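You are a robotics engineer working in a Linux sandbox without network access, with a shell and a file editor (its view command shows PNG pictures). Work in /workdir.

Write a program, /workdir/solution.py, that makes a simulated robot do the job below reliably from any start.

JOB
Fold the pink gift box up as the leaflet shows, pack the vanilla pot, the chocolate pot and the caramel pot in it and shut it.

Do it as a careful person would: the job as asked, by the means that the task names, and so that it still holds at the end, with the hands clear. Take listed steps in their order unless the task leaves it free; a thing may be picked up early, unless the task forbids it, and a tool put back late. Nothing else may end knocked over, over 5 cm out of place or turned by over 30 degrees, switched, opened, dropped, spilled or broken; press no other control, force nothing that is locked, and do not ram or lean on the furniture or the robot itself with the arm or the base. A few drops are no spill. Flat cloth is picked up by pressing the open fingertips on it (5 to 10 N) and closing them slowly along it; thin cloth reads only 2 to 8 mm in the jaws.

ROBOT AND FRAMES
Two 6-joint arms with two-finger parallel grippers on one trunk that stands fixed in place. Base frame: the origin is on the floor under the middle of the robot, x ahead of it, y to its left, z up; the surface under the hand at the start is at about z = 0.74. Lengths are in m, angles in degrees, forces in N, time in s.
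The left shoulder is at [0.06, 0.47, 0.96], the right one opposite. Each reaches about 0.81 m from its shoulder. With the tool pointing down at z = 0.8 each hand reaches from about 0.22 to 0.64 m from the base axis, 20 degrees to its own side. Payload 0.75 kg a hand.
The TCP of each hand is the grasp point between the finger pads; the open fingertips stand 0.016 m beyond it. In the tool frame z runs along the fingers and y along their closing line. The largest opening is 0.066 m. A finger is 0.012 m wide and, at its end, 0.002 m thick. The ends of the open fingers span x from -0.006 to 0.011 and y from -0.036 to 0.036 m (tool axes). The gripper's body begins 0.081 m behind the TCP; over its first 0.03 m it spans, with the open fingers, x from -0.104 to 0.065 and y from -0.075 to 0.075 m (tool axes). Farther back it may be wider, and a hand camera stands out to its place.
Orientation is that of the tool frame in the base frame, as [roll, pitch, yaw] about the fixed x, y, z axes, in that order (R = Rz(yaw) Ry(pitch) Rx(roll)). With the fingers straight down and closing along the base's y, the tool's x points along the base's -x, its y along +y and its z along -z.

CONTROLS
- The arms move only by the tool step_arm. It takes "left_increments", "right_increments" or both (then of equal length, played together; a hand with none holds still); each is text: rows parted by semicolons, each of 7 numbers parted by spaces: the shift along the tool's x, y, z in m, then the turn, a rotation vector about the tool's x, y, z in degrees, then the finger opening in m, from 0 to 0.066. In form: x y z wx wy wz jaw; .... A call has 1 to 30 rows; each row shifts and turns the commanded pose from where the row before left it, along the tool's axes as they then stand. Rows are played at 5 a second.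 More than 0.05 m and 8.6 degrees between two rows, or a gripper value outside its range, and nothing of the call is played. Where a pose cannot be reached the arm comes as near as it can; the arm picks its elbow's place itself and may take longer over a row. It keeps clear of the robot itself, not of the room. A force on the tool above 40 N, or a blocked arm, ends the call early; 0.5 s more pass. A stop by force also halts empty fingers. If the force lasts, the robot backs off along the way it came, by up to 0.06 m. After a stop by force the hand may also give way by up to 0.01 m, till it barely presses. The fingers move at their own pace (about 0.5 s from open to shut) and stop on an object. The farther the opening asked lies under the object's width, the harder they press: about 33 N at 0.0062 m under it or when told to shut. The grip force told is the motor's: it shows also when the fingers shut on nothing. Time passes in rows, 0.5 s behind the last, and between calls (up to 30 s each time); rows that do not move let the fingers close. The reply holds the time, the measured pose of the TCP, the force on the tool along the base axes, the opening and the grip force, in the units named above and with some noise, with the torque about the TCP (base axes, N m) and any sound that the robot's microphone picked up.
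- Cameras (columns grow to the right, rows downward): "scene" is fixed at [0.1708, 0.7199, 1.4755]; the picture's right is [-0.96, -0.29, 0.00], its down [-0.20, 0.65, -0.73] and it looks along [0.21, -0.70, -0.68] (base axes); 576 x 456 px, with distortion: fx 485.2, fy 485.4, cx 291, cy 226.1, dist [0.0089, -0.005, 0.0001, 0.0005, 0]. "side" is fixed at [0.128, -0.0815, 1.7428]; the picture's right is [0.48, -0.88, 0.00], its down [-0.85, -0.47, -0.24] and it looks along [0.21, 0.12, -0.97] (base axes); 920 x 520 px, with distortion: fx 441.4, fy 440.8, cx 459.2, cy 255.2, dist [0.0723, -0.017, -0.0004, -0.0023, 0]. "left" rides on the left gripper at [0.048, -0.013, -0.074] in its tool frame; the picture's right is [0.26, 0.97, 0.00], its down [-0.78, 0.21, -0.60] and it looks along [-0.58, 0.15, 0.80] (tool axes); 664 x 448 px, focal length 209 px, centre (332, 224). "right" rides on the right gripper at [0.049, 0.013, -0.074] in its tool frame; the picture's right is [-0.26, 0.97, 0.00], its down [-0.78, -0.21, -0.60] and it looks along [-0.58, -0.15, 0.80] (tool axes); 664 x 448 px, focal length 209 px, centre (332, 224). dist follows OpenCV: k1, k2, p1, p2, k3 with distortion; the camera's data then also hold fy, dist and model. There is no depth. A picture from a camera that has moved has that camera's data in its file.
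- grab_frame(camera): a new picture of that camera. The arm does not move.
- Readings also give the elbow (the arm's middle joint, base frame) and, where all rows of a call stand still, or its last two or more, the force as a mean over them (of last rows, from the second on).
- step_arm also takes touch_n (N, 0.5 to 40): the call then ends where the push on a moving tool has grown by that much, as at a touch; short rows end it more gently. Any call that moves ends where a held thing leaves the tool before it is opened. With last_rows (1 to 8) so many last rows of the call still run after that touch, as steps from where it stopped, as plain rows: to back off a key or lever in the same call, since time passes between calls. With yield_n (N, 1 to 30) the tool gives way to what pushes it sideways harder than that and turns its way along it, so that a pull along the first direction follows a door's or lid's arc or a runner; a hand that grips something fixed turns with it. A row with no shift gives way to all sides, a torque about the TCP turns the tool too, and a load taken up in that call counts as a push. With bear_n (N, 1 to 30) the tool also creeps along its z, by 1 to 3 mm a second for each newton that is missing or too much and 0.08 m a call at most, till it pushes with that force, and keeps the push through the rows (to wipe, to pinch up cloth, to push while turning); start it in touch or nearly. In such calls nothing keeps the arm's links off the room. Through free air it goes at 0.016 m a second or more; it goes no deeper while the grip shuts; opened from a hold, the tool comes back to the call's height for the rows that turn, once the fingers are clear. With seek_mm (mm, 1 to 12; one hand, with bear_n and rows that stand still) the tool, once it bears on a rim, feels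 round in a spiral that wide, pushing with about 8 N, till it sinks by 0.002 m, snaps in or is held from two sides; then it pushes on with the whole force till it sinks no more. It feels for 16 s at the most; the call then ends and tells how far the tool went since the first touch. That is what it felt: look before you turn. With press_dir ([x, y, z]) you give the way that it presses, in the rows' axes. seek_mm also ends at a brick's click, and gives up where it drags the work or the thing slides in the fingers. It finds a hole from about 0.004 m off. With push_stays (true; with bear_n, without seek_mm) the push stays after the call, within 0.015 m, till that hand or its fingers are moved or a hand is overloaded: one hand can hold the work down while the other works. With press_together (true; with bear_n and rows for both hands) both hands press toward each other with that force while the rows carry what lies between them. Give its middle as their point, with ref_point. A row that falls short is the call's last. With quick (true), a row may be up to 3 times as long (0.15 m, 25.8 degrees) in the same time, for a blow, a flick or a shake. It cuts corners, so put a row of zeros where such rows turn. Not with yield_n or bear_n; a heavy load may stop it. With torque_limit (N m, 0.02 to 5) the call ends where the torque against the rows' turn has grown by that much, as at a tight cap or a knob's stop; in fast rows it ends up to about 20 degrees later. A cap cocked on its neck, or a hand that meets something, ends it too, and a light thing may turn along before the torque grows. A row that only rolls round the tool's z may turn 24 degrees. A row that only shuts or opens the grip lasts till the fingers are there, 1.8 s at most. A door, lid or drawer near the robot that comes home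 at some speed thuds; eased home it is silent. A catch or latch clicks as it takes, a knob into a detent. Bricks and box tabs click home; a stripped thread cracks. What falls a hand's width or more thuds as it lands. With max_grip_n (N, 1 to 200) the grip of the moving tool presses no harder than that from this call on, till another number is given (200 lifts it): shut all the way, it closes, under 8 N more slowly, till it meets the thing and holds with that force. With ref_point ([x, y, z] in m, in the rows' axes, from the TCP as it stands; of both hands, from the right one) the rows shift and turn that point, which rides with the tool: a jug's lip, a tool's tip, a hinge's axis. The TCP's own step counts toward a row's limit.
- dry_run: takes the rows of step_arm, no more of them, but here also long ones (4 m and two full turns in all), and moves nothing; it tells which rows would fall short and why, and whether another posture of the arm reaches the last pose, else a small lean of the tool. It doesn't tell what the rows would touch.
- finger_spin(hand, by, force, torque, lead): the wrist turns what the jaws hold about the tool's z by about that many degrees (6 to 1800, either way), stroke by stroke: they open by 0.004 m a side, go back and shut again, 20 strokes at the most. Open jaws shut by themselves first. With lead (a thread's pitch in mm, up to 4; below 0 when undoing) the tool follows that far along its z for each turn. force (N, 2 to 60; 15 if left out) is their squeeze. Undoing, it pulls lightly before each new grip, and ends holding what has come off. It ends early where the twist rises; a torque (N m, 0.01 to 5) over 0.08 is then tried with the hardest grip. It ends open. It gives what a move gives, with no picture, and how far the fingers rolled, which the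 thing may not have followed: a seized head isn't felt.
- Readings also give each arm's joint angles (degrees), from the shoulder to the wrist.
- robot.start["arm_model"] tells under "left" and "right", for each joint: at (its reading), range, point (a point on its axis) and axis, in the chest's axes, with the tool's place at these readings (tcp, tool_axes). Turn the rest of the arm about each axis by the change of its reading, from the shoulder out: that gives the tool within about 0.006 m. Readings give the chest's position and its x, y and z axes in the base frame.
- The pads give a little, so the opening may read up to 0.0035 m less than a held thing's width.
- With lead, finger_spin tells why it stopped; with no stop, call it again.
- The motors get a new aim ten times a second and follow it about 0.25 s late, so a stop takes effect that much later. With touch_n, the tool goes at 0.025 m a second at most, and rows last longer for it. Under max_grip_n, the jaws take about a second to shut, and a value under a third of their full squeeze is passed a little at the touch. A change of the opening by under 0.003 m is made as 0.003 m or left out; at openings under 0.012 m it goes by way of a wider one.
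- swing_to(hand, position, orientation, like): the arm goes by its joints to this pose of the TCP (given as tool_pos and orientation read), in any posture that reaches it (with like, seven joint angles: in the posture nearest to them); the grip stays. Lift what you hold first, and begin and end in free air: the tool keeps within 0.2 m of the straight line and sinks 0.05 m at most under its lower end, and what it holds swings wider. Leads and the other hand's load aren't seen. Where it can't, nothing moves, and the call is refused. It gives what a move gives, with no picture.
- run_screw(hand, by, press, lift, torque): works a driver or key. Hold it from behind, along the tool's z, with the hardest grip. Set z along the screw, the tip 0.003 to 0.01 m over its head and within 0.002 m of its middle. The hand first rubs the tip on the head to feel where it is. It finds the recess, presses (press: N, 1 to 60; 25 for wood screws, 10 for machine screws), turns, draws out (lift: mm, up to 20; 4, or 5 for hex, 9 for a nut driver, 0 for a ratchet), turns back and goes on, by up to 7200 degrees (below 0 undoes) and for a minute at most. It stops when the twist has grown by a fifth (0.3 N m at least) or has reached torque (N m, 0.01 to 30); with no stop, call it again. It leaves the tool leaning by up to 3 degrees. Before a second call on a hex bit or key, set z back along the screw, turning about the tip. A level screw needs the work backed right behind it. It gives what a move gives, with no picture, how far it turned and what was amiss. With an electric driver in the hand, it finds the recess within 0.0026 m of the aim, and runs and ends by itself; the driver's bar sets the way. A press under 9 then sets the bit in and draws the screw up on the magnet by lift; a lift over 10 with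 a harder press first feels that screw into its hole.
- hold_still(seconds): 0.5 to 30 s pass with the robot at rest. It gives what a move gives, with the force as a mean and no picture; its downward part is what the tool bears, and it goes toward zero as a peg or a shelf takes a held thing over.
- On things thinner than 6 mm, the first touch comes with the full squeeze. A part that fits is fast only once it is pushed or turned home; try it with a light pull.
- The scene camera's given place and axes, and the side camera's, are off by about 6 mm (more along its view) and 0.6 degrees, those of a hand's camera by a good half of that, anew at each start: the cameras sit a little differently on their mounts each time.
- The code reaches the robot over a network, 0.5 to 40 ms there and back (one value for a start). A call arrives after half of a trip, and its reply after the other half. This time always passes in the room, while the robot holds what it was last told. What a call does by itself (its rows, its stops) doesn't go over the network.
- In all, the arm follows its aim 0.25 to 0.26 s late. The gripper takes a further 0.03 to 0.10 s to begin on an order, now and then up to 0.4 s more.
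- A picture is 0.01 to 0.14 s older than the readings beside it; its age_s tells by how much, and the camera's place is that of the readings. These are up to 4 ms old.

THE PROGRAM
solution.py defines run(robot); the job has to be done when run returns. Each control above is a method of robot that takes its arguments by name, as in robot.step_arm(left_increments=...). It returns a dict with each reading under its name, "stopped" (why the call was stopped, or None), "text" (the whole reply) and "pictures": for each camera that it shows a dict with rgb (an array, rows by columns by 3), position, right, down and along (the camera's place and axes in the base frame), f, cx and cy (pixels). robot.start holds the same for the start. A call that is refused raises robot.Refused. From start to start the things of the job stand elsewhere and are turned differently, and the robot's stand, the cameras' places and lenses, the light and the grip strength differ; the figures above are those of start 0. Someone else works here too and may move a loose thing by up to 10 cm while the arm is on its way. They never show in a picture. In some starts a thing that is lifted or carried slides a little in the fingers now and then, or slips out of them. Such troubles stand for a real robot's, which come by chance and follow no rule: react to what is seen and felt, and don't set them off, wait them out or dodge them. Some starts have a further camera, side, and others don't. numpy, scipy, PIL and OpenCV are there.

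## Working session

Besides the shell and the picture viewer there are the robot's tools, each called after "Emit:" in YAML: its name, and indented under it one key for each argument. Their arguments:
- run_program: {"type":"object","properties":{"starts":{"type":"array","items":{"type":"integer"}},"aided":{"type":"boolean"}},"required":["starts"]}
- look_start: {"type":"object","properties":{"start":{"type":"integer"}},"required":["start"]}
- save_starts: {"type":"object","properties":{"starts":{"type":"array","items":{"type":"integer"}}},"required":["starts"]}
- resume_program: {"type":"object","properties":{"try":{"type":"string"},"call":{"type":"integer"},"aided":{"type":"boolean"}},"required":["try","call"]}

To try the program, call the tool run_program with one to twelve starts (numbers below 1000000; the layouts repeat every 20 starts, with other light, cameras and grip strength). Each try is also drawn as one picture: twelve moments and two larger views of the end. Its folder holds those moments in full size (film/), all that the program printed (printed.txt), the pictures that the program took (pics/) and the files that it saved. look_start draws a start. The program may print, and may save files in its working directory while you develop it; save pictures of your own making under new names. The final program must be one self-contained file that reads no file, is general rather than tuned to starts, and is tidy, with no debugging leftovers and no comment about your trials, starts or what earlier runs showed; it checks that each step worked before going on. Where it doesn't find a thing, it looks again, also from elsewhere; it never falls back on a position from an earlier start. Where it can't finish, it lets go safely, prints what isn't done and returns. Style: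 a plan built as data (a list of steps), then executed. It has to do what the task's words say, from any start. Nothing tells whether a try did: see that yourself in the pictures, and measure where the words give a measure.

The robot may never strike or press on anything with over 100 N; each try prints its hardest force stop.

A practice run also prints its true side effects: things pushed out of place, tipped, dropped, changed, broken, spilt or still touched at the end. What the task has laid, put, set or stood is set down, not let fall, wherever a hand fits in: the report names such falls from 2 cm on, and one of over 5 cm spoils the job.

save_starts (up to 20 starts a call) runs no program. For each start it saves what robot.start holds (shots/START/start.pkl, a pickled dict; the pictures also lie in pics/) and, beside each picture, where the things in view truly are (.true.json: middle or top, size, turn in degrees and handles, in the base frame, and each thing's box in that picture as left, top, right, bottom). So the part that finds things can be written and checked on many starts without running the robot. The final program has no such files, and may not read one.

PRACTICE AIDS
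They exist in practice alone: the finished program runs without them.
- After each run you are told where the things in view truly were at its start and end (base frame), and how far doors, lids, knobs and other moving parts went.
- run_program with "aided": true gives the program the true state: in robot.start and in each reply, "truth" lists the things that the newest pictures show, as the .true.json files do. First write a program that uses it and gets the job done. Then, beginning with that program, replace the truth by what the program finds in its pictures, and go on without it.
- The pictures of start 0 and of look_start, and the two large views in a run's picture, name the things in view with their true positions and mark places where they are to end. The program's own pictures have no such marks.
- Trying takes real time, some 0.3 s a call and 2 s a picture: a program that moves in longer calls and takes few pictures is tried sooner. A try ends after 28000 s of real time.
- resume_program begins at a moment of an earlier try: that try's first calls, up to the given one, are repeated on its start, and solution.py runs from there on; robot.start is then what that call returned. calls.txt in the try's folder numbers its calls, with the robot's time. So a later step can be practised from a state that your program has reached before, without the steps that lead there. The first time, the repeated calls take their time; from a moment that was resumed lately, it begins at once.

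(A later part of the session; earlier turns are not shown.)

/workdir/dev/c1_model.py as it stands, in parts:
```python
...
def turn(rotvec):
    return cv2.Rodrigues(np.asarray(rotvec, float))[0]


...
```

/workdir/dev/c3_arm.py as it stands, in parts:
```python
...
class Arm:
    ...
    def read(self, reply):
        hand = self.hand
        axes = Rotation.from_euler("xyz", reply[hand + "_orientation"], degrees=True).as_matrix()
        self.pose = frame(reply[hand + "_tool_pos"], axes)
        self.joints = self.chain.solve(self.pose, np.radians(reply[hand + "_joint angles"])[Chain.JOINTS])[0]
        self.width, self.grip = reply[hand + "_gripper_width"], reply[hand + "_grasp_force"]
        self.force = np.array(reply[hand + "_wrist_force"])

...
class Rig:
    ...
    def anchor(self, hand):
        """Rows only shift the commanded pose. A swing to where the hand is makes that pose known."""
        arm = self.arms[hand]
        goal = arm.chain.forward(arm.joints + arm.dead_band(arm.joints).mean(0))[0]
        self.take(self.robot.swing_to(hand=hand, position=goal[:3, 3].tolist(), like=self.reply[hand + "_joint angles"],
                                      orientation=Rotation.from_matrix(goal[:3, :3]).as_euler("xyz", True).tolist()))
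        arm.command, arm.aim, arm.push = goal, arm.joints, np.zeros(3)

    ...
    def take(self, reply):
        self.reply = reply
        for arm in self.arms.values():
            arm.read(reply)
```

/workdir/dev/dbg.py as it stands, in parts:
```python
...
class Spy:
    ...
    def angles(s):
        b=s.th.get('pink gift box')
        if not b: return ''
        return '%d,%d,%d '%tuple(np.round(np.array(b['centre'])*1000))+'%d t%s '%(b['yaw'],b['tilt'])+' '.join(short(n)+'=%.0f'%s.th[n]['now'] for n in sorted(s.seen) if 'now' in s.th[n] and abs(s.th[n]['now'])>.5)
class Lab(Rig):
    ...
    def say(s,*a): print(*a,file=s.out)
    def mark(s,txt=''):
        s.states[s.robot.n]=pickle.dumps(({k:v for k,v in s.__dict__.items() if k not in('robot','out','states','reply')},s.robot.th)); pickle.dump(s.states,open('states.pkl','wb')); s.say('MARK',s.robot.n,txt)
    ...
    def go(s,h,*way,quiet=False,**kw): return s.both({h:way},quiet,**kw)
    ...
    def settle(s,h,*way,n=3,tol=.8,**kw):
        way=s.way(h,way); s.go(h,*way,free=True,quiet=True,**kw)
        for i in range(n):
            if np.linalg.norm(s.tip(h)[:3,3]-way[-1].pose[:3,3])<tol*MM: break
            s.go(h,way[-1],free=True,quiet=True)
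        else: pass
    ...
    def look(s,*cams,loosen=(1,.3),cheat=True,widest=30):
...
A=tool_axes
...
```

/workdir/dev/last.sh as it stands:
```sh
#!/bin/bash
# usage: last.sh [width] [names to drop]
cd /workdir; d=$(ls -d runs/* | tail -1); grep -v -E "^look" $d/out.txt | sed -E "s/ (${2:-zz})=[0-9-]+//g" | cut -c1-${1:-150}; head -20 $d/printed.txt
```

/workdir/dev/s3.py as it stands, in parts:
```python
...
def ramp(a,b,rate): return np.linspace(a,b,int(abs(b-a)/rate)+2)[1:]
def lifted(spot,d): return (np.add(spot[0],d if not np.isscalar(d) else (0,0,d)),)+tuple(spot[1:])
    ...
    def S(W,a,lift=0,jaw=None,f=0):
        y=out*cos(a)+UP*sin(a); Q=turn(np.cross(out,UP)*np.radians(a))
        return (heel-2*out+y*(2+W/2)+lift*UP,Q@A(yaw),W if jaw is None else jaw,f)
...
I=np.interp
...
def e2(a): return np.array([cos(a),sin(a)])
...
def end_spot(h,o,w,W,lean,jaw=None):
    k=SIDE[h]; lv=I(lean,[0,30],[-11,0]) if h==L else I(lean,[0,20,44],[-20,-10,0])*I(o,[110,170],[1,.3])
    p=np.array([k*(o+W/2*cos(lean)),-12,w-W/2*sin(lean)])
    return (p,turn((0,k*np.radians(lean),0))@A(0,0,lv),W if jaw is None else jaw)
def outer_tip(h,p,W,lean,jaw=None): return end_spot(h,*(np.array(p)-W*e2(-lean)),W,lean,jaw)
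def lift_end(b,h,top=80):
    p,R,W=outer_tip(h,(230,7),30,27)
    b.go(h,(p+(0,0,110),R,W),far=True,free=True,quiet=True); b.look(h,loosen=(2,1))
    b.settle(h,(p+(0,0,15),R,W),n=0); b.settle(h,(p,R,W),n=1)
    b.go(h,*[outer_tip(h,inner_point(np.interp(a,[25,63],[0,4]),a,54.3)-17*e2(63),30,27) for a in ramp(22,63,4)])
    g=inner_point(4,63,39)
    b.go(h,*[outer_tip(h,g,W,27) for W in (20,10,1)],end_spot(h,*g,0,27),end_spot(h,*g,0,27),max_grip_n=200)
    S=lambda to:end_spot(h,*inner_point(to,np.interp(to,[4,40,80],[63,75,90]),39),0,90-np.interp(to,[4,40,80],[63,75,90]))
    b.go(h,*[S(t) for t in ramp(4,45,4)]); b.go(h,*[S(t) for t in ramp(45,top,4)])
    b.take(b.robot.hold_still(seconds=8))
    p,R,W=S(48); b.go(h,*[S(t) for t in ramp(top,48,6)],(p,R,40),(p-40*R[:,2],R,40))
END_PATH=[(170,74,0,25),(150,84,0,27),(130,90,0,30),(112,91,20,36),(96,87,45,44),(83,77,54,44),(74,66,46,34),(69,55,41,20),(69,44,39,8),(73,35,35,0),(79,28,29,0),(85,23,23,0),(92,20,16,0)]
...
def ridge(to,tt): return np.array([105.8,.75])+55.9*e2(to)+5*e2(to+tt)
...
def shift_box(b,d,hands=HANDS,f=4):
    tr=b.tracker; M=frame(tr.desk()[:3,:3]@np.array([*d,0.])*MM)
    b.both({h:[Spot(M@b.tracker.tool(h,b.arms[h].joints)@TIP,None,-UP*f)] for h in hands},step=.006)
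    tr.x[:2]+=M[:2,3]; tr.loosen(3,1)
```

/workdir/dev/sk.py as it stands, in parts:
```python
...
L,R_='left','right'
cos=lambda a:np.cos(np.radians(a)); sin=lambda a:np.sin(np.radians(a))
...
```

```bash
cd /workdir; dev/last.sh 200 'li|lo|lt|lw|lbe|lfe'
```

```text
244 r 103,-12,110 e 1.8,3.9,-0.1 F -2,1,-4 j24.1/0 | 356,170,741 -89 t0 rfe=88 ri=79 ro=52 rt=29
246 r 122,-12,47 e 1.5,2.7,-3.1 F 3,-3,3 j54.1/0 | 356,170,741 -89 t0 rbe=88 rfe=88 ri=79 ro=52 rt=29
247 r 109,-12,57 e 1.9,-1.1,-2.9 F 0,-1,-3 j54.1/0 | 356,170,741 -89 t0 rbe=88 rfe=88 ri=79 ro=54 rt=29
248 r 99,-12,62 e -0.1,1.7,0.9 F 6,-5,2 j54.1/0 | 357,170,741 -88 t0 rbe=89 rfe=88 ri=79 ro=74 rt=29
249 r 87,-12,64 e 0.4,-0.0,1.0 F 7,-5,2 j54.1/0 | 356,170,741 -89 t0 rbe=89 rfe=89 ri=79 ro=87 rt=29
250 r 93,-12,53 e -1.4,0.4,0.4 F 7,-5,1 j46.2/0 | 356,170,741 -89 t0 rbe=89 rfe=88 ri=79 ro=82 rt=29
251 r 88,-12,48 e 0.0,-1.2,0.5 F 10,-5,2 j41.1/1 | 355,171,741 -90 t0 rbe=89 rfe=89 ri=79 ro=86 rt=29
252 r 88,-12,41 e 0.0,-0.5,1.6 F 11,-6,2 j38.4/0 | 355,171,741 -89 t0 rbe=89 rfe=89 ri=87 ro=88 rt=31
253 r 91,-12,35 e -0.7,-0.3,1.9 F 13,-7,2 j35.4/0 | 355,171,741 -89 t0 rbe=89 rfe=89 ri=96 ro=88 rt=34
254 r 94,-12,28 e 1.4,-0.8,-3.6 F -7,3,1 j28.6/0 | 356,173,741 -90 t0 rbe=89 rfe=89 ri=114 ro=89 rt=38
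255 r 96,-12,23 e -1.4,-3.1,-1.3 F -11,4,-4 j22.8/0 | 355,171,741 -89 t0 rbe=89 rfe=89 ri=117 ro=89 rt=40
256 r 100,-12,20 e -2.1,-1.0,0.7 F -11,6,-4 j16.0/0 | 356,171,741 -89 t0 rbe=90 rfe=90 ri=123 ro=90 rt=42
257 r 102,-12,19 e -1.1,0.3,1.1 F -4,2,-3 j13.6/1 | 357,172,741 -89 t0 rbe=90 rfe=90 ri=125 ro=90 rt=47
258 r 103,-12,18 e -1.0,0.5,1.7 F -12,7,0 j5.1/28 | 357,172,741 -89 t0 rbe=90 rfe=90 ri=127 ro=90 rt=52
259 r 103,-12,18 e -0.9,0.5,1.6 F -12,6,4 j5.1/28 | 357,172,741 -89 t0 rbe=90 rfe=90 ri=126 ro=90 rt=53
357,171,741 -89 t0 rbe=90 rfe=90 ri=126 ro=90 rt=54
MARK 261 
```

```bash
cd /workdir; cat >> dev/s3.py <<'E'
def crease_spot(h,to,tt,slope,lean,gap=0,f=0,fa=90,r=7):
    """closed finger whose inner edge lies r past the ridge, along the direction slope"""
    k=SIDE[h]; R=turn((0,k*np.radians(lean),0))@A(90,0,-12)
    p=ridge(to,tt)+r*e2(slope)+(1+gap)*e2(slope-90)+5*e2(-lean)
    return (np.array([k*p[0],-5,p[1]]),R,0,-f*np.array([k*cos(fa),0,sin(fa)]))
def crease_top(b,h):
    to=b.robot.th[h+' outer']['now']; S=lambda *a,**k:crease_spot(h,*a,**k)
    p,R,W,_=S(to,0,to+25,35,25)
    b.go(h,(p+(0,0,70),R,66),far=True,free=True); b.look(h,loosen=(2,1))
    b.settle(h,S(to,0,to+25,35,25),S(to,0,to+25,35,10),n=1)
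    b.go(h,*[S(t,0,t+25,I(t,[to,90],[35,25])) for t in ramp(to,90,5)],free=True)
    b.mark()
    for tt,slope,lean,f,fa in ((8,135,25,2,30),(18,155,20,4,45),(35,170,10,7,60),(60,177,3,11,70),(85,182,-3,16,85),(100,185,-6,20,90),(110,185,-6,24,90)):
        if not b.go(h,S(90,tt,slope,lean,0,f,fa),step=.002,swing=3): break
    b.take(b.robot.hold_still(seconds=8)); b.look(h); b.say(b.robot.angles())
    p,R,W,_=S(90,80,180,-6); b.go(h,(p,R,0),(p+(0,0,8),R,0),(p+(10,0,60),R,0))
def roll_in(b,h):
    to=b.robot.th[h+' outer']['now']
    O=lambda to,g=0:outer_tip(h,np.array([105.8,.75])+44*e2(to)+(1+g)*e2(to-90),54,44)
    b.go(h,lifted(O(to,10),60),far=True,free=True); b.look(h,loosen=(2,1))
    b.go(h,O(to,10),free=True)
    b.go(h,*[O(t) for t in ramp(to,92,8)],step=.006,free=True)
    for i,P in enumerate([(74,66,44,34),(69,55,40,20)]+END_PATH[8:]+[(97,19,10,0),(100,18,6,0,0),(100,18,6,0,0)]):
        if not b.go(h,end_spot(h,*P),step=.006,swing=4,free=i<1): b.anchor(h)
    b.mark()
E
cat > solution.py <<'E'
import sys; sys.path.insert(0,'/workdir/dev')
from s3 import *
def run(robot):
    b=Lab(robot,('051',213)); h=R_
    shift=False
    crease_top(b,h); b.mark()
    roll_in(b,h)
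    b.go(h,end_spot(h,100,16,6,0,0)+(12,))
    b.go(h,end_spot(h,100,22,6,0,24),end_spot(h,100,110,6,0,24)); b.look(h)
E
```

```text
(no output)
```

Emit:
resume_program:
  try: "051_start6"
  call: 213
  aided: true

```text
start 6: the program ran to its end; ended at 555 s after 33 calls; force stops 0; side effects: gift box left back ear is still touched; picture: runs/060_start6/film.png
truly, at the start (base frame, m): pink gift box middle [0.35, 0.163, 0.741], turned -108.0 degrees; vanilla pot middle [0.341, -0.184, 0.771], turned -87.0 degrees; pink gift box inside top [0.354, 0.161, 0.742], turned -108.0 degrees; chocolate pot middle [0.428, -0.161, 0.771], turned -75.0 degrees; caramel pot middle [0.515, -0.138, 0.771], turned -63.0 degrees; pink gift box front wall middle [0.275, 0.187, 0.741], turned to 0.0 degrees (shut 90.0, open 0.0); pink gift box back wall middle [0.425, 0.138, 0.741], turned to -0.0 degrees (shut 90.0, open 0.0); pink gift box right outer wall middle [0.308, 0.035, 0.741], turned to -0.0 degrees (shut 90.0, open 0.0); pink gift box right front ear middle [0.237, 0.068, 0.741], turned to -0.0 degrees (shut 90.0, open 0.0); pink gift box right back ear middle [0.384, 0.019, 0.741], turned to 0.0 degrees (shut 90.0, open 0.0); pink gift box right wall top middle [0.299, 0.007, 0.741], turned to -0.0 degrees (shut 90.0, open 0.0); pot board middle [0.428, -0.161, 0.745], turned -75.0 degrees; pink gift box right inner wall middle [0.289, -0.022, 0.741], turned to -0.0 degrees (shut 90.0, open 0.0); pink gift box lid middle [0.499, 0.113, 0.741], turned to -0.0 degrees (shut 90.0, open 0.0); pink gift box left outer wall middle [0.392, 0.29, 0.741], turned to -0.0 degrees (shut 90.0, open 0.0); pink gift box right lid wing middle [0.463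, 0.001, 0.741], turned to 0.0 degrees (shut 90.0, open 0.0)
truly, at the end (base frame, m): pink gift box middle [0.351, 0.172, 0.741], turned -92.0 degrees; vanilla pot middle [0.341, -0.184, 0.771], turned -87.0 degrees; pink gift box inside top [0.355, 0.172, 0.742], turned -92.0 degrees; chocolate pot middle [0.428, -0.161, 0.771], turned -75.0 degrees; caramel pot middle [0.515, -0.138, 0.771], turned -63.0 degrees; pink gift box left back ear middle [0.382, 0.275, 0.766], turned to 89.5 degrees (shut 90.0, open 0.0); pink gift box left front ear middle [0.322, 0.279, 0.769], turned to 83.7 degrees (shut 90.0, open 0.0); pink gift box left outer wall middle [0.355, 0.306, 0.741], turned to 0.1 degrees (shut 90.0, open 0.0); pink gift box left wall top middle [0.356, 0.336, 0.741], turned to 0.7 degrees (shut 90.0, open 0.0); pink gift box left lid wing middle [0.426, 0.287, 0.843], turned to 11.9 degrees (shut 90.0, open 0.0); pink gift box left inner wall middle [0.357, 0.363, 0.753], turned to 24.2 degrees (shut 90.0, open 0.0); pink gift box right lid wing middle [0.422, 0.051, 0.841], turned to 0.1 degrees (shut 90.0, open 0.0); pink gift box right front ear middle [0.316, 0.069, 0.769], turned to 87.7 degrees (shut 90.0, open 0.0); pink gift box right back ear middle [0.375, 0.067, 0.766], turned to 89.0 degrees (shut 90.0, open 0.0); pink gift box back wall middle [0.4, 0.17, 0.769], turned to 92.2 degrees (shut 90.0, open 0.0); pink gift box front wall middle [0.297, 0.174, 0.768], turned to 84.6 degrees (shut 90.0, open 0.0)
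truly, parts that move: pink gift box front wall turns from 90 (shut) to 0 (open) degrees: 0 at the start, 0 to 86.5 on the way, 84.6 at the end; pink gift box back wall turns from 90 (shut) to 0 (open) degrees: -0 at the start, -0 to 92.2 on the way, 92.2 at the end; pink gift box right outer wall turns from 90 (shut) to 0 (open) degrees: -0 at the start, -0.1 to 39 on the way, 9.8 at the end; pink gift box right front ear turns from 90 (shut) to 0 (open) degrees: -0 at the start, -0 to 90.3 on the way, 87.7 at the end; pink gift box right back ear turns from 90 (shut) to 0 (open) degrees: 0 at the start, 0 to 89 on the way, 89 at the end; pink gift box right wall top turns from 90 (shut) to 0 (open) degrees: -0 at the start, -0 to 0.9 on the way, 0.7 at the end; pink gift box right inner wall turns from 90 (shut) to 0 (open) degrees: -0 at the start, -0 to 25 on the way, 21.8 at the end; pink gift box lid turns from 90 (shut) to 0 (open) degrees: -0 at the start, -0 to -0 on the way, -0 at the end
```

```bash
cd /workdir; dev/last.sh 200 'li|lo|lt|lw|lbe|lfe'
```

```text
214 r 149,-5,139 e -1.7,0.4,1.7 F -7,4,-2 j66.0/0 | 351,172,741 -91 t0 B=92 F=86 ri=25 rt=1
218 r 108,-5,66 e -1.8,0.0,1.5 F 8,-4,1 j0.0/22 | 351,172,741 -91 t0 rbe=89 rfe=88 ri=25 ro=39 rt=1
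MARK 218 
219 r 105,-5,65 e -1.4,-3.8,0.1 F 9,-4,2 j0.0/22 | 351,172,741 -91 t0 rbe=89 rfe=88 ri=25 ro=39 rt=1
220 r 103,-5,64 e -1.1,-6.8,-1.9 F 10,-5,0 j0.0/22 | 351,172,741 -91 t0 rbe=89 rfe=88 ri=25 ro=39 rt=1
221 r 101,-5,62 e -0.2,-8.9,-7.9 F 11,-5,1 j0.0/22 | 351,172,741 -91 t0 rbe=89 rfe=88 ri=25 ro=39 rt=1
222 r 100,-5,60 e 1.8,-10.9,-15.0 F 13,-5,1 j0.0/22 | 351,172,741 -91 t0 rbe=89 rfe=88 ri=25 ro=39 rt=1
MISS 0.09703214240050073
223 r 99,-5,58 e 4.3,-8.3,5.2 F 0,0,-3 j0.0/22 | 351,172,741 -91 t0 rbe=89 rfe=86 ri=25 ro=37 rt=1
MISS 0.09894907047401076
225 r 99,-5,57 e 20.4,-9.7,-13.7 F -0,3,3 j0.0/22 | 351,172,741 -92 t0 rbe=89 rfe=75 ri=24 rt=1
MISS 0.06308192421961564
226 r 99,-5,56 e 18.9,-11.2,-12.0 F -14,6,4 j0.0/22 | 351,172,741 -92 t0 rbe=89 rfe=72 ri=24 ro=1 rt=1
351,172,741 -92 t0 rbe=89 rfe=71 ri=24 rt=1
MISS 0.06245567884335626
229 r 109,-5,119 e 12.3,-4.7,0.5 F -12,5,-2 j0.0/22 | 351,172,741 -92 t0 B=92 F=86 rbe=89 rfe=71
MARK 229 
230 r 130,-12,69 e 1.6,0.2,0.5 F -7,4,-5 j54.4/0 | 351,172,741 -92 t0 rbe=89 rfe=71 ri=24 ro=10 rt=1
232 r 130,-12,9 e -2.4,5.3,11.8 F 13,-4,17 j53.7/0 | 351,172,741 -92 t0 rbe=89 rfe=72 ri=22 rt=1
233 r 86,-12,64 e 1.0,-6.7,-7.4 F 7,-3,2 j54.4/0 | 351,172,741 -92 t0 rbe=89 rfe=84 ro=10 rt=1
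234 r 92,-12,54 e 2.0,-1.6,-3.0 F 5,-4,0 j44.5/0 | 351,172,741 -92 t0 rbe=89 rfe=88 ri=22 ro=10 rt=1
235 r 88,-12,48 e 0.2,-0.1,0.9 F 8,-4,1 j40.5/0 | 351,172,741 -92 t0 rbe=89 rfe=88 ro=10 rt=1
236 r 88,-12,41 e 0.1,0.1,1.3 F 13,-5,2 j40.5/0 | 351,172,741 -92 t0 rbe=89 rfe=88 ro=10 rt=1
237 r 90,-12,35 e 0.7,1.3,0.3 F 13,-6,1 j35.4/0 | 351,172,741 -92 t0 rbe=89 rfe=88 ri=22 ro=10 rt=1
238 r 93,-12,28 e 0.9,0.7,0.2 F -6,1,-3 j29.2/0 | 351,172,741 -92 t0 rbe=89 rfe=88 ri=22 ro=10 rt=1
239 r 96,-12,23 e 0.8,0.2,-0.9 F -16,6,-4 j23.5/0 | 351,172,741 -92 t0 rbe=89 rfe=88 ri=22 ro=10 rt=1
240 r 100,-12,20 e 1.3,1.3,-0.1 F -11,5,-4 j16.3/0 | 351,172,741 -92 t0 rbe=89 rfe=88 ri=22 ro=10 rt=1
241 r 102,-12,19 e 1.1,0.3,0.7 F -9,5,-3 j10.5/0 | 351,172,741 -92 t0 rbe=89 rfe=88 ri=22 ro=10 rt=1
242 r 103,-12,18 e -0.5,0.7,1.8 F -14,5,-0 j1.0/28 | 351,172,741 -92 t0 rbe=89 rfe=90 ri=22 ro=10 rt=1
243 r 103,-12,18 e -0.2,0.8,1.8 F -12,6,4 j1.0/28 | 351,172,741 -92 t0 rbe=89 rfe=90 ri=22 ro=10 rt=1
MARK 243 
244 r 103,-12,16 e 1.4,3.7,-2.3 F -7,3,14 j1.0/28 | 351,172,741 -92 t0 rbe=89 rfe=88 ri=22 ro=10 rt=1
245 r 103,-12,110 e -0.6,0.2,-0.6 F -1,1,-3 j24.1/0 | 351,172,741 -92 t0 B=92 F=85 rbe=89 rfe=88
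```

```bash
cd /workdir; python - <<'E'
s=open('dev/s3.py').read()
s=s.replace("def lift_end(b,h,top=80):","def lift_end(b,h,top=80,shift=None):")
s=s.replace("""    b.take(b.robot.hold_still(seconds=8))
    p,R,W=S(48)""","""    if shift: shift_box(b,shift,f=2); b.look(*HANDS)
    b.take(b.robot.hold_still(seconds=8))
    p,R,W=S(48)""")
s=s.replace("""to=b.robot.th[h+' outer']['now']; S=lambda *a,**k:crease_spot""","""to=43; S=lambda *a,**k:crease_spot""")
s=s.replace("""    to=b.robot.th[h+' outer']['now']
    O=""","""    to=52
    O=""")
open('dev/s3.py','w').write(s)
E
cat > solution.py <<'E'
import sys; sys.path.insert(0,'/workdir/dev')
from s3 import *
def run(robot):
    b=Lab(robot,('051',203)); h=R_
    lift_end(b,h,shift=(55,-8)); b.mark()
    crease_top(b,h); b.mark()
    roll_in(b,h)
    b.go(h,end_spot(h,100,16,6,0,0)+(12,))
    b.go(h,end_spot(h,100,22,6,0,24),end_spot(h,100,110,6,0,24)); b.look(h)
E
```

```text
(no output)
```

Emit:
resume_program:
  try: "051_start6"
  call: 203
  aided: true

```text
start 6: the program ran to its end; ended at 542 s after 45 calls; force stops 0; side effects: gift box left back ear is still touched; picture: runs/061_start6/film.png
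truly, at the start (base frame, m): pink gift box middle [0.35, 0.163, 0.741], turned -108.0 degrees; vanilla pot middle [0.341, -0.184, 0.771], turned -87.0 degrees; pink gift box inside top [0.354, 0.161, 0.742], turned -108.0 degrees; chocolate pot middle [0.428, -0.161, 0.771], turned -75.0 degrees; caramel pot middle [0.515, -0.138, 0.771], turned -63.0 degrees; pink gift box front wall middle [0.275, 0.187, 0.741], turned to 0.0 degrees (shut 90.0, open 0.0); pink gift box back wall middle [0.425, 0.138, 0.741], turned to -0.0 degrees (shut 90.0, open 0.0); pink gift box right outer wall middle [0.308, 0.035, 0.741], turned to -0.0 degrees (shut 90.0, open 0.0); pink gift box right front ear middle [0.237, 0.068, 0.741], turned to -0.0 degrees (shut 90.0, open 0.0); pink gift box right back ear middle [0.384, 0.019, 0.741], turned to 0.0 degrees (shut 90.0, open 0.0); pink gift box right wall top middle [0.299, 0.007, 0.741], turned to -0.0 degrees (shut 90.0, open 0.0); pot board middle [0.428, -0.161, 0.745], turned -75.0 degrees; pink gift box right inner wall middle [0.289, -0.022, 0.741], turned to -0.0 degrees (shut 90.0, open 0.0); pink gift box lid middle [0.499, 0.113, 0.741], turned to -0.0 degrees (shut 90.0, open 0.0); pink gift box left outer wall middle [0.392, 0.29, 0.741], turned to -0.0 degrees (shut 90.0, open 0.0); pink gift box right lid wing middle [0.463, 0.001, 0.741], turned to 0.0 degrees (shut 90.0, open 0.0)
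truly, at the end (base frame, m): pink gift box middle [0.342, 0.12, 0.741], turned -93.0 degrees; vanilla pot middle [0.341, -0.184, 0.771], turned -87.0 degrees; pink gift box inside top [0.346, 0.12, 0.742], turned -93.0 degrees; chocolate pot middle [0.428, -0.161, 0.771], turned -75.0 degrees; caramel pot middle [0.515, -0.138, 0.771], turned -63.0 degrees; pink gift box left back ear middle [0.374, 0.222, 0.766], turned to 91.6 degrees (shut 90.0, open 0.0); pink gift box left front ear middle [0.315, 0.227, 0.769], turned to 83.7 degrees (shut 90.0, open 0.0); pink gift box left outer wall middle [0.347, 0.254, 0.741], turned to 0.1 degrees (shut 90.0, open 0.0); pink gift box left wall top middle [0.349, 0.284, 0.741], turned to 0.7 degrees (shut 90.0, open 0.0); pink gift box left lid wing middle [0.418, 0.235, 0.843], turned to 11.9 degrees (shut 90.0, open 0.0); pink gift box right lid wing middle [0.412, -0.001, 0.841], turned to 0.1 degrees (shut 90.0, open 0.0); pink gift box left inner wall middle [0.35, 0.311, 0.753], turned to 24.2 degrees (shut 90.0, open 0.0); pink gift box right front ear middle [0.305, 0.018, 0.769], turned to 87.7 degrees (shut 90.0, open 0.0); pink gift box right back ear middle [0.365, 0.015, 0.766], turned to 87.5 degrees (shut 90.0, open 0.0); pink gift box back wall middle [0.391, 0.118, 0.769], turned to 92.1 degrees (shut 90.0, open 0.0); pink gift box front wall middle [0.288, 0.123, 0.769], turned to 84.4 degrees (shut 90.0, open 0.0)
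truly, parts that move: pink gift box front wall turns from 90 (shut) to 0 (open) degrees: 0 at the start, 0 to 92.2 on the way, 84.4 at the end; pink gift box back wall turns from 90 (shut) to 0 (open) degrees: -0 at the start, -0 to 92.2 on the way, 92.1 at the end; pink gift box right outer wall turns from 90 (shut) to 0 (open) degrees: -0 at the start, -0.1 to 75.2 on the way, 9.4 at the end; pink gift box right front ear turns from 90 (shut) to 0 (open) degrees: -0 at the start, -0 to 90.3 on the way, 87.7 at the end; pink gift box right back ear turns from 90 (shut) to 0 (open) degrees: 0 at the start, 0 to 88.9 on the way, 87.5 at the end; pink gift box right wall top turns from 90 (shut) to 0 (open) degrees: -0 at the start, -1.4 to 8.8 on the way, 0.2 at the end; pink gift box right inner wall turns from 90 (shut) to 0 (open) degrees: -0 at the start, -0 to 85.3 on the way, 40.4 at the end; pink gift box lid turns from 90 (shut) to 0 (open) degrees: -0 at the start, -33.4 to -0 on the way, -33.3 at the end
```

```bash
cd /workdir; dev/last.sh 200 'li|lo|lt|lw|lbe|lfe'
```

```text
208 r 170,-12,45 e -0.2,1.5,2.4 F 3,-1,-3 j29.9/1 | 352,172,741 -92 t0 rbe=87 rfe=88 ri=43 ro=9 rt=9
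209 r 184,-12,40 e -3.9,1.0,3.9 F -10,6,-1 j1.0/28 | 352,172,742 -92 t0 rbe=87 rfe=88 ri=43 ro=10 rt=8
210 r 157,-12,82 e 0.7,-1.7,-1.1 F 8,-5,-1 j1.0/28 | 351,172,744 -92 t2 rbe=88 rfe=88 ri=32 ro=38 rt=5
211 r 116,-12,100 e 2.1,0.1,0.3 F 13,-4,-0 j1.0/29 | 351,172,744 -92 t2 rfe=88 ri=15 ro=75 rt=-1
212 l -51,8,28 e -3.4,0.2,0.8 F -5,-2,5 j1.0/28 | 341,123,743 -92 t1 rfe=88 ri=20 ro=70
212 r 173,-20,100 e 0.1,-0.8,-2.0 F -12,4,-3 j1.0/28 | 341,123,743 -92 t1 rfe=88 ri=20 ro=70
216 r 163,-17,123 e 1.1,1.1,0.8 F -6,4,-3 j40.1/0 | 342,121,741 -92 t0 B=92 F=86 rfe=88 ri=25 rt=1
MARK 216 
217 r 181,-5,106 e -2.1,0.1,2.4 F -6,5,-3 j66.0/0 | 342,121,741 -92 t0 B=92 F=86 ri=25 ro=36 rt=1
221 r 108,-5,66 e -0.7,1.0,0.9 F 6,-3,1 j0.0/22 | 342,121,741 -92 t0 rbe=87 rfe=88 ri=45 ro=10 rt=1
MARK 221 
222 r 105,-5,65 e -1.0,-2.4,-0.3 F 8,-3,1 j0.0/22 | 342,121,741 -92 t0 rbe=87 rfe=88 ri=45 ro=10 rt=1
223 r 103,-5,64 e -2.5,-5.1,-2.3 F 7,-2,0 j0.0/22 | 342,121,741 -92 t0 rbe=88 rfe=88 ri=45 ro=11 rt=1
224 r 101,-5,62 e -0.3,-7.7,-6.9 F 8,-3,1 j0.0/22 | 341,120,741 -92 t0 rbe=88 rfe=88 ri=45 ro=11 rt=1
225 r 100,-5,60 e 0.9,-10.2,-13.1 F 9,-4,0 j0.0/22 | 341,120,741 -92 t0 rbe=88 rfe=88 ri=45 ro=11 rt=1
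226 r 99,-5,58 e 6.2,-5.3,-18.1 F 9,-4,5 j0.0/22 | 341,120,741 -92 t0 rbe=88 rfe=84 ri=45 ro=5 rt=1
227 r 99,-5,57 e 6.3,-4.3,-17.8 F 7,-3,12 j0.0/22 | 341,120,741 -92 t0 rbe=88 rfe=84 ri=45 rt=1
228 r 99,-5,56 e 6.0,-3.7,-17.6 F -3,2,20 j0.0/21 | 341,120,741 -92 t0 rbe=88 rfe=84 ri=45 rt=1
341,120,741 -92 t0 rbe=88 rfe=84 ri=45 rt=1
231 r 109,-5,119 e -0.0,1.1,3.1 F -12,5,-2 j0.0/22 | 341,120,741 -92 t0 B=92 F=86 rbe=88 rfe=83 ri=45
MARK 231 
232 r 122,-12,107 e -1.0,1.0,2.3 F -6,6,-3 j54.4/0 | 341,120,741 -92 t0 B=92 rbe=88 rfe=83 ri=45 rt=1
234 r 122,-12,47 e 0.7,0.8,-0.3 F 1,-1,3 j54.4/0 | 341,120,741 -92 t0 rbe=88 rfe=83 ri=41 ro=9
235 r 86,-12,64 e -0.6,-0.2,-0.2 F 5,-3,2 j54.4/0 | 341,120,741 -92 t0 rbe=88 rfe=88 ro=10
236 r 92,-12,54 e 1.2,-0.9,-0.3 F 2,-2,-2 j44.5/0 | 341,120,741 -92 t0 rbe=88 rfe=88 ri=40 ro=10
237 r 88,-12,48 e -1.0,-0.1,0.7 F 8,-3,1 j40.5/0 | 341,120,741 -92 t0 rbe=88 rfe=88 ri=40 ro=10
238 r 88,-12,41 e -0.6,-0.0,1.4 F 10,-4,1 j40.5/0 | 341,120,741 -92 t0 rbe=88 rfe=88 ri=40 ro=10
239 r 91,-12,35 e -0.9,0.7,1.7 F 9,-4,1 j35.4/0 | 341,120,741 -92 t0 rbe=88 rfe=88 ri=40 ro=10
240 r 94,-12,28 e 0.3,-1.4,-1.0 F -2,-0,2 j29.2/0 | 341,120,741 -92 t0 rbe=88 rfe=88 ri=40 ro=10
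241 r 97,-12,23 e 0.1,0.1,-0.2 F -6,2,-0 j23.5/0 | 341,120,741 -92 t0 rbe=88 rfe=88 ri=40 ro=10
242 r 100,-12,20 e -1.1,-0.7,-0.0 F -10,4,-4 j16.3/0 | 341,120,741 -92 t0 rbe=88 rfe=88 ri=40 ro=10
243 r 102,-12,19 e -1.1,0.2,1.2 F -8,3,-4 j10.5/0 | 341,120,741 -92 t0 rbe=88 rfe=88 ri=40 ro=10
244 r 103,-12,18 e -0.1,0.6,1.8 F -8,3,0 j1.0/28 | 342,120,741 -92 t0 rbe=88 rfe=90 ri=40 ro=10
245 r 103,-12,18 e 0.1,0.8,1.7 F 4,-2,4 j1.0/28 | 342,120,741 -92 t0 rbe=88 rfe=90 ri=40 ro=10
MARK 245 
246 r 103,-12,16 e 1.8,3.5,-1.1 F -2,1,19 j1.0/28 | 342,120,741 -92 t0 rbe=87 rfe=88 ri=40 ro=9
247 r 103,-12,110 e 0.5,0.3,-0.3 F 0,1,-4 j23.8/0 | 342,120,741 -93 t0 B=92 F=84 rbe=88 rfe=88
```

```bash
cd /workdir; cat > solution.py <<'E'
import sys; sys.path.insert(0,'/workdir/dev')
from s3 import *
def run(robot):
    b=Lab(robot,('057',239)); h=R_
    def go(*a,**k):
        if not b.go(h,*a,**k): b.anchor(h)
    for N in (8,12,16,20):
        b.say('N',N)
        go(end_spot(h,97,23,12,0),end_spot(h,97,42,12,0),quiet=True)
        go(*[end_spot(h,100,42,6,0,0)]*3,max_grip_n=N)
        for w in (38,30,20):
            go(end_spot(h,100,w,6,0,0)+(min(N*1.6,26),),step=.002)
E
```

```text
(no output)
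```

Emit:
resume_program:
  try: "057_start6"
  call: 239
  aided: true

```text
start 6: the program ran to its end; ended at 552 s after 20 calls; force stops 0; side effects: gift box left back ear is still touched; gift box right side is still touched; gift box right inner is still touched; gift box front is still touched; picture: runs/062_start6/film.png
truly, at the start (base frame, m): pink gift box middle [0.35, 0.163, 0.741], turned -108.0 degrees; vanilla pot middle [0.341, -0.184, 0.771], turned -87.0 degrees; pink gift box inside top [0.354, 0.161, 0.742], turned -108.0 degrees; chocolate pot middle [0.428, -0.161, 0.771], turned -75.0 degrees; caramel pot middle [0.515, -0.138, 0.771], turned -63.0 degrees; pink gift box front wall middle [0.275, 0.187, 0.741], turned to 0.0 degrees (shut 90.0, open 0.0); pink gift box back wall middle [0.425, 0.138, 0.741], turned to -0.0 degrees (shut 90.0, open 0.0); pink gift box right outer wall middle [0.308, 0.035, 0.741], turned to -0.0 degrees (shut 90.0, open 0.0); pink gift box right front ear middle [0.237, 0.068, 0.741], turned to -0.0 degrees (shut 90.0, open 0.0); pink gift box right back ear middle [0.384, 0.019, 0.741], turned to 0.0 degrees (shut 90.0, open 0.0); pink gift box right wall top middle [0.299, 0.007, 0.741], turned to -0.0 degrees (shut 90.0, open 0.0); pot board middle [0.428, -0.161, 0.745], turned -75.0 degrees; pink gift box right inner wall middle [0.289, -0.022, 0.741], turned to -0.0 degrees (shut 90.0, open 0.0); pink gift box lid middle [0.499, 0.113, 0.741], turned to -0.0 degrees (shut 90.0, open 0.0); pink gift box left outer wall middle [0.392, 0.29, 0.741], turned to -0.0 degrees (shut 90.0, open 0.0); pink gift box right lid wing middle [0.463, 0.001, 0.741], turned to 0.0 degrees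 (shut 90.0, open 0.0)
truly, at the end (base frame, m): pink gift box middle [0.346, 0.124, 0.741], turned -89.0 degrees; vanilla pot middle [0.341, -0.184, 0.771], turned -87.0 degrees; pink gift box inside top [0.35, 0.124, 0.742], turned -89.0 degrees; chocolate pot middle [0.428, -0.161, 0.771], turned -75.0 degrees; caramel pot middle [0.515, -0.138, 0.771], turned -63.0 degrees; pink gift box right front ear middle [0.315, 0.02, 0.77], turned to 89.9 degrees (shut 90.0, open 0.0); pink gift box right outer wall middle [0.348, 0.018, 0.769], turned to 90.4 degrees (shut 90.0, open 0.0); pink gift box right inner wall middle [0.348, 0.022, 0.772], turned to 121.9 degrees (shut 90.0, open 0.0); pink gift box left back ear middle [0.372, 0.229, 0.767], turned to 87.3 degrees (shut 90.0, open 0.0); pink gift box right wall top middle [0.348, 0.02, 0.798], turned to 57.9 degrees (shut 90.0, open 0.0); pink gift box left front ear middle [0.31, 0.229, 0.771], turned to 83.6 degrees (shut 90.0, open 0.0); pink gift box right back ear middle [0.376, 0.021, 0.767], turned to 89.8 degrees (shut 90.0, open 0.0); pink gift box left outer wall middle [0.343, 0.258, 0.742], turned to 0.7 degrees (shut 90.0, open 0.0); pink gift box left wall top middle [0.342, 0.288, 0.743], turned to 0.7 degrees (shut 90.0, open 0.0); pink gift box left lid wing middle [0.415, 0.243, 0.844], turned to 11.9 degrees (shut 90.0, open 0.0); pink gift box left inner wall middle [0.342, 0.315, 0.755], turned to 24.2 degrees (shut 90.0, open 0.0)
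truly, parts that move: pink gift box front wall turns from 90 (shut) to 0 (open) degrees: 0 at the start, 0 to 0 on the way, 0 at the end; pink gift box back wall turns from 90 (shut) to 0 (open) degrees: -0 at the start, -0 to -0 on the way, -0 at the end; pink gift box right outer wall turns from 90 (shut) to 0 (open) degrees: -0 at the start, -0 to 90.5 on the way, 90.4 at the end; pink gift box right front ear turns from 90 (shut) to 0 (open) degrees: -0 at the start, -0 to 90 on the way, 89.9 at the end; pink gift box right back ear turns from 90 (shut) to 0 (open) degrees: 0 at the start, 0 to 90.1 on the way, 89.8 at the end; pink gift box right wall top turns from 90 (shut) to 0 (open) degrees: -0 at the start, -0 to 57.9 on the way, 57.9 at the end; pink gift box right inner wall turns from 90 (shut) to 0 (open) degrees: -0 at the start, -0 to 129.2 on the way, 121.9 at the end; pink gift box lid turns from 90 (shut) to 0 (open) degrees: -0 at the start, -0 to -0 on the way, -0 at the end
```

```bash
cd /workdir; dev/last.sh 200 'li|lo|lt|lw|lbe|lfe'
```

```text
N 8
241 r 103,-12,42 e -0.4,1.9,-0.3 F -8,3,-4 j6.5/10 | 345,127,745 -90 t2 rbe=90 rfe=90 ri=129 ro=90 rt=46
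242 r 103,-12,38 e 2.0,0.8,-8.2 F -3,1,12 j6.1/8 | 344,127,741 -90 t0 rbe=90 rfe=90 ri=126 ro=90 rt=54
243 r 103,-12,30 e 2.4,-0.0,-9.0 F -2,1,12 j6.1/8 | 344,127,741 -90 t0 rbe=90 rfe=90 ri=124 ro=90 rt=55
244 r 103,-12,20 e 2.4,-0.6,-8.2 F -5,2,12 j6.1/8 | 344,127,741 -90 t0 rbe=90 rfe=90 ri=124 ro=90 rt=56
N 12
246 r 103,-12,42 e 2.4,-0.2,-1.5 F -5,1,-7 j5.4/12 | 347,125,747 -89 t3 rbe=90 rfe=90 ri=126 ro=90 rt=53
247 r 103,-12,38 e 5.6,-1.7,-12.4 F 1,-0,18 j6.1/13 | 345,124,741 -89 t0 rbe=90 rfe=90 ri=125 ro=90 rt=55
248 r 103,-12,30 e 5.7,-2.1,-13.5 F 0,0,18 j6.1/12 | 345,124,741 -89 t0 rbe=90 rfe=90 ri=124 ro=90 rt=56
249 r 103,-12,20 e 5.3,-2.0,-9.8 F 2,-2,22 j5.8/13 | 345,124,741 -89 t0 rbe=90 rfe=90 ri=123 ro=90 rt=56
N 16
251 r 103,-12,42 e 3.2,-1.3,-6.1 F -4,1,-7 j5.4/16 | 349,125,747 -88 t3 rbe=90 rfe=90 ri=126 ro=90 rt=54
252 r 103,-12,38 e 6.8,-3.7,-15.2 F 6,-3,24 j5.8/17 | 346,123,741 -89 t0 rbe=90 rfe=90 ri=124 ro=90 rt=55
253 r 103,-12,30 e 6.7,-3.6,-15.1 F 2,-2,23 j5.8/17 | 346,123,741 -89 t0 rbe=90 rfe=90 ri=124 ro=90 rt=56
254 r 103,-12,20 e 6.5,-3.2,-11.6 F 3,-2,29 j5.4/17 | 346,123,741 -89 t0 rbe=90 rfe=90 ri=122 ro=90 rt=57
N 20
256 r 103,-12,42 e 1.8,1.2,-3.7 F 4,-1,0 j5.8/17 | 349,126,749 -88 t4 rbe=90 rfe=90 ri=126 ro=90 rt=54
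257 r 103,-12,38 e 6.1,-2.4,-14.9 F -1,0,23 j5.8/16 | 346,124,741 -89 t0 rbe=90 rfe=90 ri=124 ro=90 rt=55
258 r 103,-12,30 e 6.0,-2.3,-14.9 F 5,-2,24 j5.8/16 | 346,124,741 -89 t0 rbe=90 rfe=90 ri=123 ro=90 rt=56
259 r 103,-12,20 e 6.1,-2.2,-12.7 F 8,-3,28 j5.8/17 | 346,124,741 -89 t0 rbe=90 rfe=90 ri=122 ro=90 rt=58
```

```bash
cd /workdir; cat >> dev/s3.py <<'E'
def top_spot(h,to,tt,lean,gap=0,f=0,fa=90,inset=2):
    k=SIDE[h]; R=turn((0,k*np.radians(lean),0))@A(90,0,-12)
    p=ridge(to,tt)+e2(90-lean)+gap*e2(to)-inset*e2(-lean)
    return (np.array([k*p[0],-5,p[1]]),R,0,-f*np.array([k*cos(fa),0,sin(fa)]))
def press_top(b,h,to=52,tt=29):
    S=lambda *a,**k:top_spot(h,*a,**k)
    b.go(h,S(to,tt,30,70)[:2]+(66,),far=True,free=True); b.look(h,loosen=(2,1))
    b.settle(h,S(to,tt,30,30),S(to,tt,30,8),n=2)
    b.go(h,S(to,tt,30),S(to,tt,30,0,2,to),step=.004)
    b.go(h,*[S(t,tt,I(t,[to,90],[30,15]),0,2,min(t,70)) for t in ramp(to,90,3)])
    b.look(h); b.mark()
    for t,lean,f,fa in ((45,10,6,65),(60,3,10,72),(85,-3,14,85),(100,-6,18,90),(110,-8,22,90)):
        if not b.go(h,S(90,t,lean,0,f,fa),step=.002,swing=3): break
    b.take(b.robot.hold_still(seconds=8)); b.look(h); b.say(b.robot.angles())
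    b.go(h,S(90,80,-6),*[S(t,60,I(t,[55,90],[25,0])) for t in (80,70,60,55)],S(55,60,25,40))
E
cat > solution.py <<'E'
import sys; sys.path.insert(0,'/workdir/dev')
from s3 import *
def run(robot):
    b=Lab(robot,('057',239)); h=R_
    b.go(h,end_spot(h,96,23,16,0),end_spot(h,88,30,36,0),end_spot(h,88,50,56,10),end_spot(h,95,110,56,10)); b.mark()
    press_top(b,h); b.mark()
    roll_in(b,h)
    b.go(h,end_spot(h,100,16,6,0,0)+(10,))
    b.go(h,end_spot(h,100,22,6,0,24),end_spot(h,100,110,6,0,24)); b.look(h)
E
```

```text
(no output)
```

Emit:
resume_program:
  try: "057_start6"
  call: 239
  aided: true

```text
start 6: the program ran to its end; ended at 574 s after 34 calls; force stops 0; side effects: gift box left back ear is still touched; picture: runs/063_start6/film.png
truly, at the start (base frame, m): pink gift box middle [0.35, 0.163, 0.741], turned -108.0 degrees; vanilla pot middle [0.341, -0.184, 0.771], turned -87.0 degrees; pink gift box inside top [0.354, 0.161, 0.742], turned -108.0 degrees; chocolate pot middle [0.428, -0.161, 0.771], turned -75.0 degrees; caramel pot middle [0.515, -0.138, 0.771], turned -63.0 degrees; pink gift box front wall middle [0.275, 0.187, 0.741], turned to 0.0 degrees (shut 90.0, open 0.0); pink gift box back wall middle [0.425, 0.138, 0.741], turned to -0.0 degrees (shut 90.0, open 0.0); pink gift box right outer wall middle [0.308, 0.035, 0.741], turned to -0.0 degrees (shut 90.0, open 0.0); pink gift box right front ear middle [0.237, 0.068, 0.741], turned to -0.0 degrees (shut 90.0, open 0.0); pink gift box right back ear middle [0.384, 0.019, 0.741], turned to 0.0 degrees (shut 90.0, open 0.0); pink gift box right wall top middle [0.299, 0.007, 0.741], turned to -0.0 degrees (shut 90.0, open 0.0); pot board middle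 [0.428, -0.161, 0.745], turned -75.0 degrees; pink gift box right inner wall middle [0.289, -0.022, 0.741], turned to -0.0 degrees (shut 90.0, open 0.0); pink gift box lid middle [0.499, 0.113, 0.741], turned to -0.0 degrees (shut 90.0, open 0.0); pink gift box left outer wall middle [0.392, 0.29, 0.741], turned to -0.0 degrees (shut 90.0, open 0.0); pink gift box right lid wing middle [0.463, 0.001, 0.741], turned to 0.0 degrees (shut 90.0, open 0.0)
truly, at the end (base frame, m): pink gift box middle [0.342, 0.124, 0.741], turned -90.0 degrees; vanilla pot middle [0.341, -0.184, 0.771], turned -87.0 degrees; pink gift box inside top [0.346, 0.124, 0.742], turned -90.0 degrees; chocolate pot middle [0.428, -0.161, 0.771], turned -75.0 degrees; caramel pot middle [0.515, -0.138, 0.771], turned -63.0 degrees; pink gift box left back ear middle [0.371, 0.227, 0.767], turned to 88.4 degrees (shut 90.0, open 0.0); pink gift box left front ear middle [0.312, 0.23, 0.769], turned to 83.6 degrees (shut 90.0, open 0.0); pink gift box left outer wall middle [0.343, 0.258, 0.741], turned to 0.8 degrees (shut 90.0, open 0.0); pink gift box left wall top middle [0.343, 0.288, 0.742], turned to 0.7 degrees (shut 90.0, open 0.0); pink gift box left lid wing middle [0.415, 0.241, 0.843], turned to 12.0 degrees (shut 90.0, open 0.0); pink gift box left inner wall middle [0.343, 0.315, 0.754], turned to 24.1 degrees (shut 90.0, open 0.0); pink gift box right lid wing middle [0.418, 0.005, 0.841], turned to 0.1 degrees (shut 90.0, open 0.0); pink gift box right inner wall middle [0.341, -0.027, 0.782], turned to 78.8 degrees (shut 90.0, open 0.0); pink gift box right front ear middle [0.311, 0.019, 0.769], turned to 88.1 degrees (shut 90.0, open 0.0); pink gift box right back ear middle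 [0.37, 0.019, 0.767], turned to 87.1 degrees (shut 90.0, open 0.0); pink gift box back wall middle [0.392, 0.123, 0.769], turned to 91.6 degrees (shut 90.0, open 0.0)
truly, parts that move: pink gift box front wall turns from 90 (shut) to 0 (open) degrees: 0 at the start, 0 to 0 on the way, 0 at the end; pink gift box back wall turns from 90 (shut) to 0 (open) degrees: -0 at the start, -0 to 91.6 on the way, 91.6 at the end; pink gift box right outer wall turns from 90 (shut) to 0 (open) degrees: -0 at the start, -0 to 90.5 on the way, 16.9 at the end; pink gift box right front ear turns from 90 (shut) to 0 (open) degrees: -0 at the start, -0 to 112.5 on the way, 88.1 at the end; pink gift box right back ear turns from 90 (shut) to 0 (open) degrees: 0 at the start, 0 to 105.1 on the way, 87.1 at the end; pink gift box right wall top turns from 90 (shut) to 0 (open) degrees: -0 at the start, -0 to 53.1 on the way, 36.5 at the end; pink gift box right inner wall turns from 90 (shut) to 0 (open) degrees: -0 at the start, -0 to 129.1 on the way, 78.8 at the end; pink gift box lid turns from 90 (shut) to 0 (open) degrees: -0 at the start, -0 to -0 on the way, -0 at the end
```

```bash
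cd /workdir; dev/last.sh 200 'li|lo|lt|lw|lbe|lfe'
```

```text
240 r 123,-12,105 e 1.7,2.6,0.8 F -0,0,-4 j55.8/0 | 344,125,741 -89 t0 rfe=88 ri=79 ro=52 rt=27
MARK 240 
241 r 183,-5,107 e 0.7,2.3,-0.7 F -6,3,-3 j65.6/0 | 344,124,741 -89 t0 B=91 ri=79 ro=52 rt=27
246 r 140,-5,52 e -2.3,-1.8,-0.5 F 4,-2,2 j0.0/22 | 344,124,741 -89 t0 rbe=88 rfe=88 ri=79 ro=52 rt=27
247 r 102,-5,63 e 0.9,-2.5,-2.9 F 8,-4,1 j0.0/22 | 344,124,741 -89 t0 rbe=88 rfe=88 ri=83 ro=60 rt=27
MARK 248 
249 r 100,-5,62 e 0.9,-5.4,-5.2 F 9,-4,3 j0.0/22 | 343,125,741 -90 t0 rbe=89 rfe=88 ri=88 ro=59 rt=29
250 r 100,-5,60 e 0.4,-5.0,-4.7 F 10,-4,8 j0.0/22 | 343,125,741 -90 t0 rbe=89 rfe=98 ri=88 ro=60 rt=29
251 r 99,-5,58 e 0.7,-5.0,-2.0 F 9,-5,16 j0.0/22 | 343,125,741 -90 t0 rbe=92 rfe=102 ri=90 ro=61 rt=26
252 r 99,-5,57 e 0.1,-5.0,-0.8 F 10,-6,21 j0.0/22 | 343,125,741 -90 t0 rbe=94 rfe=104 ri=92 ro=62 rt=24
253 r 99,-5,56 e -0.3,-5.0,0.3 F 12,-6,25 j0.0/22 | 343,125,741 -90 t0 rbe=96 rfe=106 ri=93 ro=62 rt=23
343,125,741 -90 t0 rbe=98 rfe=112 ri=93 ro=63 rt=23
256 r 157,-5,86 e -0.1,-1.4,0.8 F -6,4,-4 j0.0/22 | 343,125,741 -90 t0 rfe=88 ri=79 ro=47 rt=25
MARK 256 
257 r 122,-12,107 e -1.2,-1.5,-0.5 F 4,-6,2 j54.1/0 | 343,125,741 -90 t0 rfe=88 ri=79 ro=47 rt=25
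259 r 122,-12,47 e 4.4,2.5,2.1 F 5,0,5 j54.1/1 | 346,133,741 -91 t0 rbe=87 rfe=86 ri=86 ro=25 rt=48
260 r 86,-12,64 e -0.9,-0.9,-1.3 F 6,-3,4 j54.1/0 | 344,131,741 -91 t0 rbe=105 rfe=97 ri=106 ro=30 rt=32
261 r 92,-12,54 e -2.9,-3.2,1.0 F -0,0,-3 j43.9/0 | 342,129,741 -91 t0 rbe=88 rfe=91 ri=108 ro=26 rt=32
262 r 88,-12,48 e 0.1,-0.5,-1.0 F 8,-4,1 j39.8/0 | 342,128,741 -91 t0 rbe=93 rfe=93 ri=110 ro=27 rt=32
263 r 88,-12,41 e 0.1,0.0,-0.6 F 9,-4,2 j39.8/0 | 342,128,741 -91 t0 rbe=93 rfe=93 ri=112 ro=27 rt=33
264 r 90,-12,35 e -0.1,0.4,0.3 F 9,-4,2 j34.7/0 | 342,128,741 -91 t0 rbe=93 rfe=93 ri=115 ro=26 rt=33
265 r 94,-12,28 e -2.6,0.6,1.8 F -0,0,3 j28.6/0 | 342,128,741 -91 t0 rbe=93 rfe=93 ri=120 ro=26 rt=35
266 r 96,-12,23 e -3.0,1.9,3.2 F -8,5,-2 j22.8/0 | 342,128,741 -91 t0 rbe=93 rfe=93 ri=124 ro=26 rt=36
267 r 100,-12,20 e -3.9,0.7,3.7 F -12,6,-3 j15.6/0 | 342,128,741 -91 t0 rbe=93 rfe=93 ri=126 ro=26 rt=36
268 r 102,-12,19 e -4.0,0.1,4.4 F -6,3,-4 j9.2/0 | 342,128,741 -91 t0 rbe=93 rfe=93 ri=126 ro=26 rt=36
269 r 103,-12,18 e -3.8,1.5,4.4 F -1,-0,3 j1.0/28 | 343,128,741 -91 t0 rbe=91 rfe=91 ri=125 ro=23 rt=36
270 r 103,-12,18 e -3.2,1.7,4.2 F -4,1,8 j1.0/29 | 343,128,741 -91 t0 rbe=91 rfe=91 ri=125 ro=22 rt=36
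MARK 270 
271 r 103,-12,16 e -1.0,3.6,2.4 F -1,1,15 j1.0/28 | 342,128,741 -91 t0 rbe=88 rfe=88 ri=129 ro=17 rt=36
272 r 103,-12,110 e -1.1,0.4,2.0 F -1,0,-5 j24.1/0 | 342,124,741 -90 t0 B=92 rbe=87 rfe=88 ri=79
```

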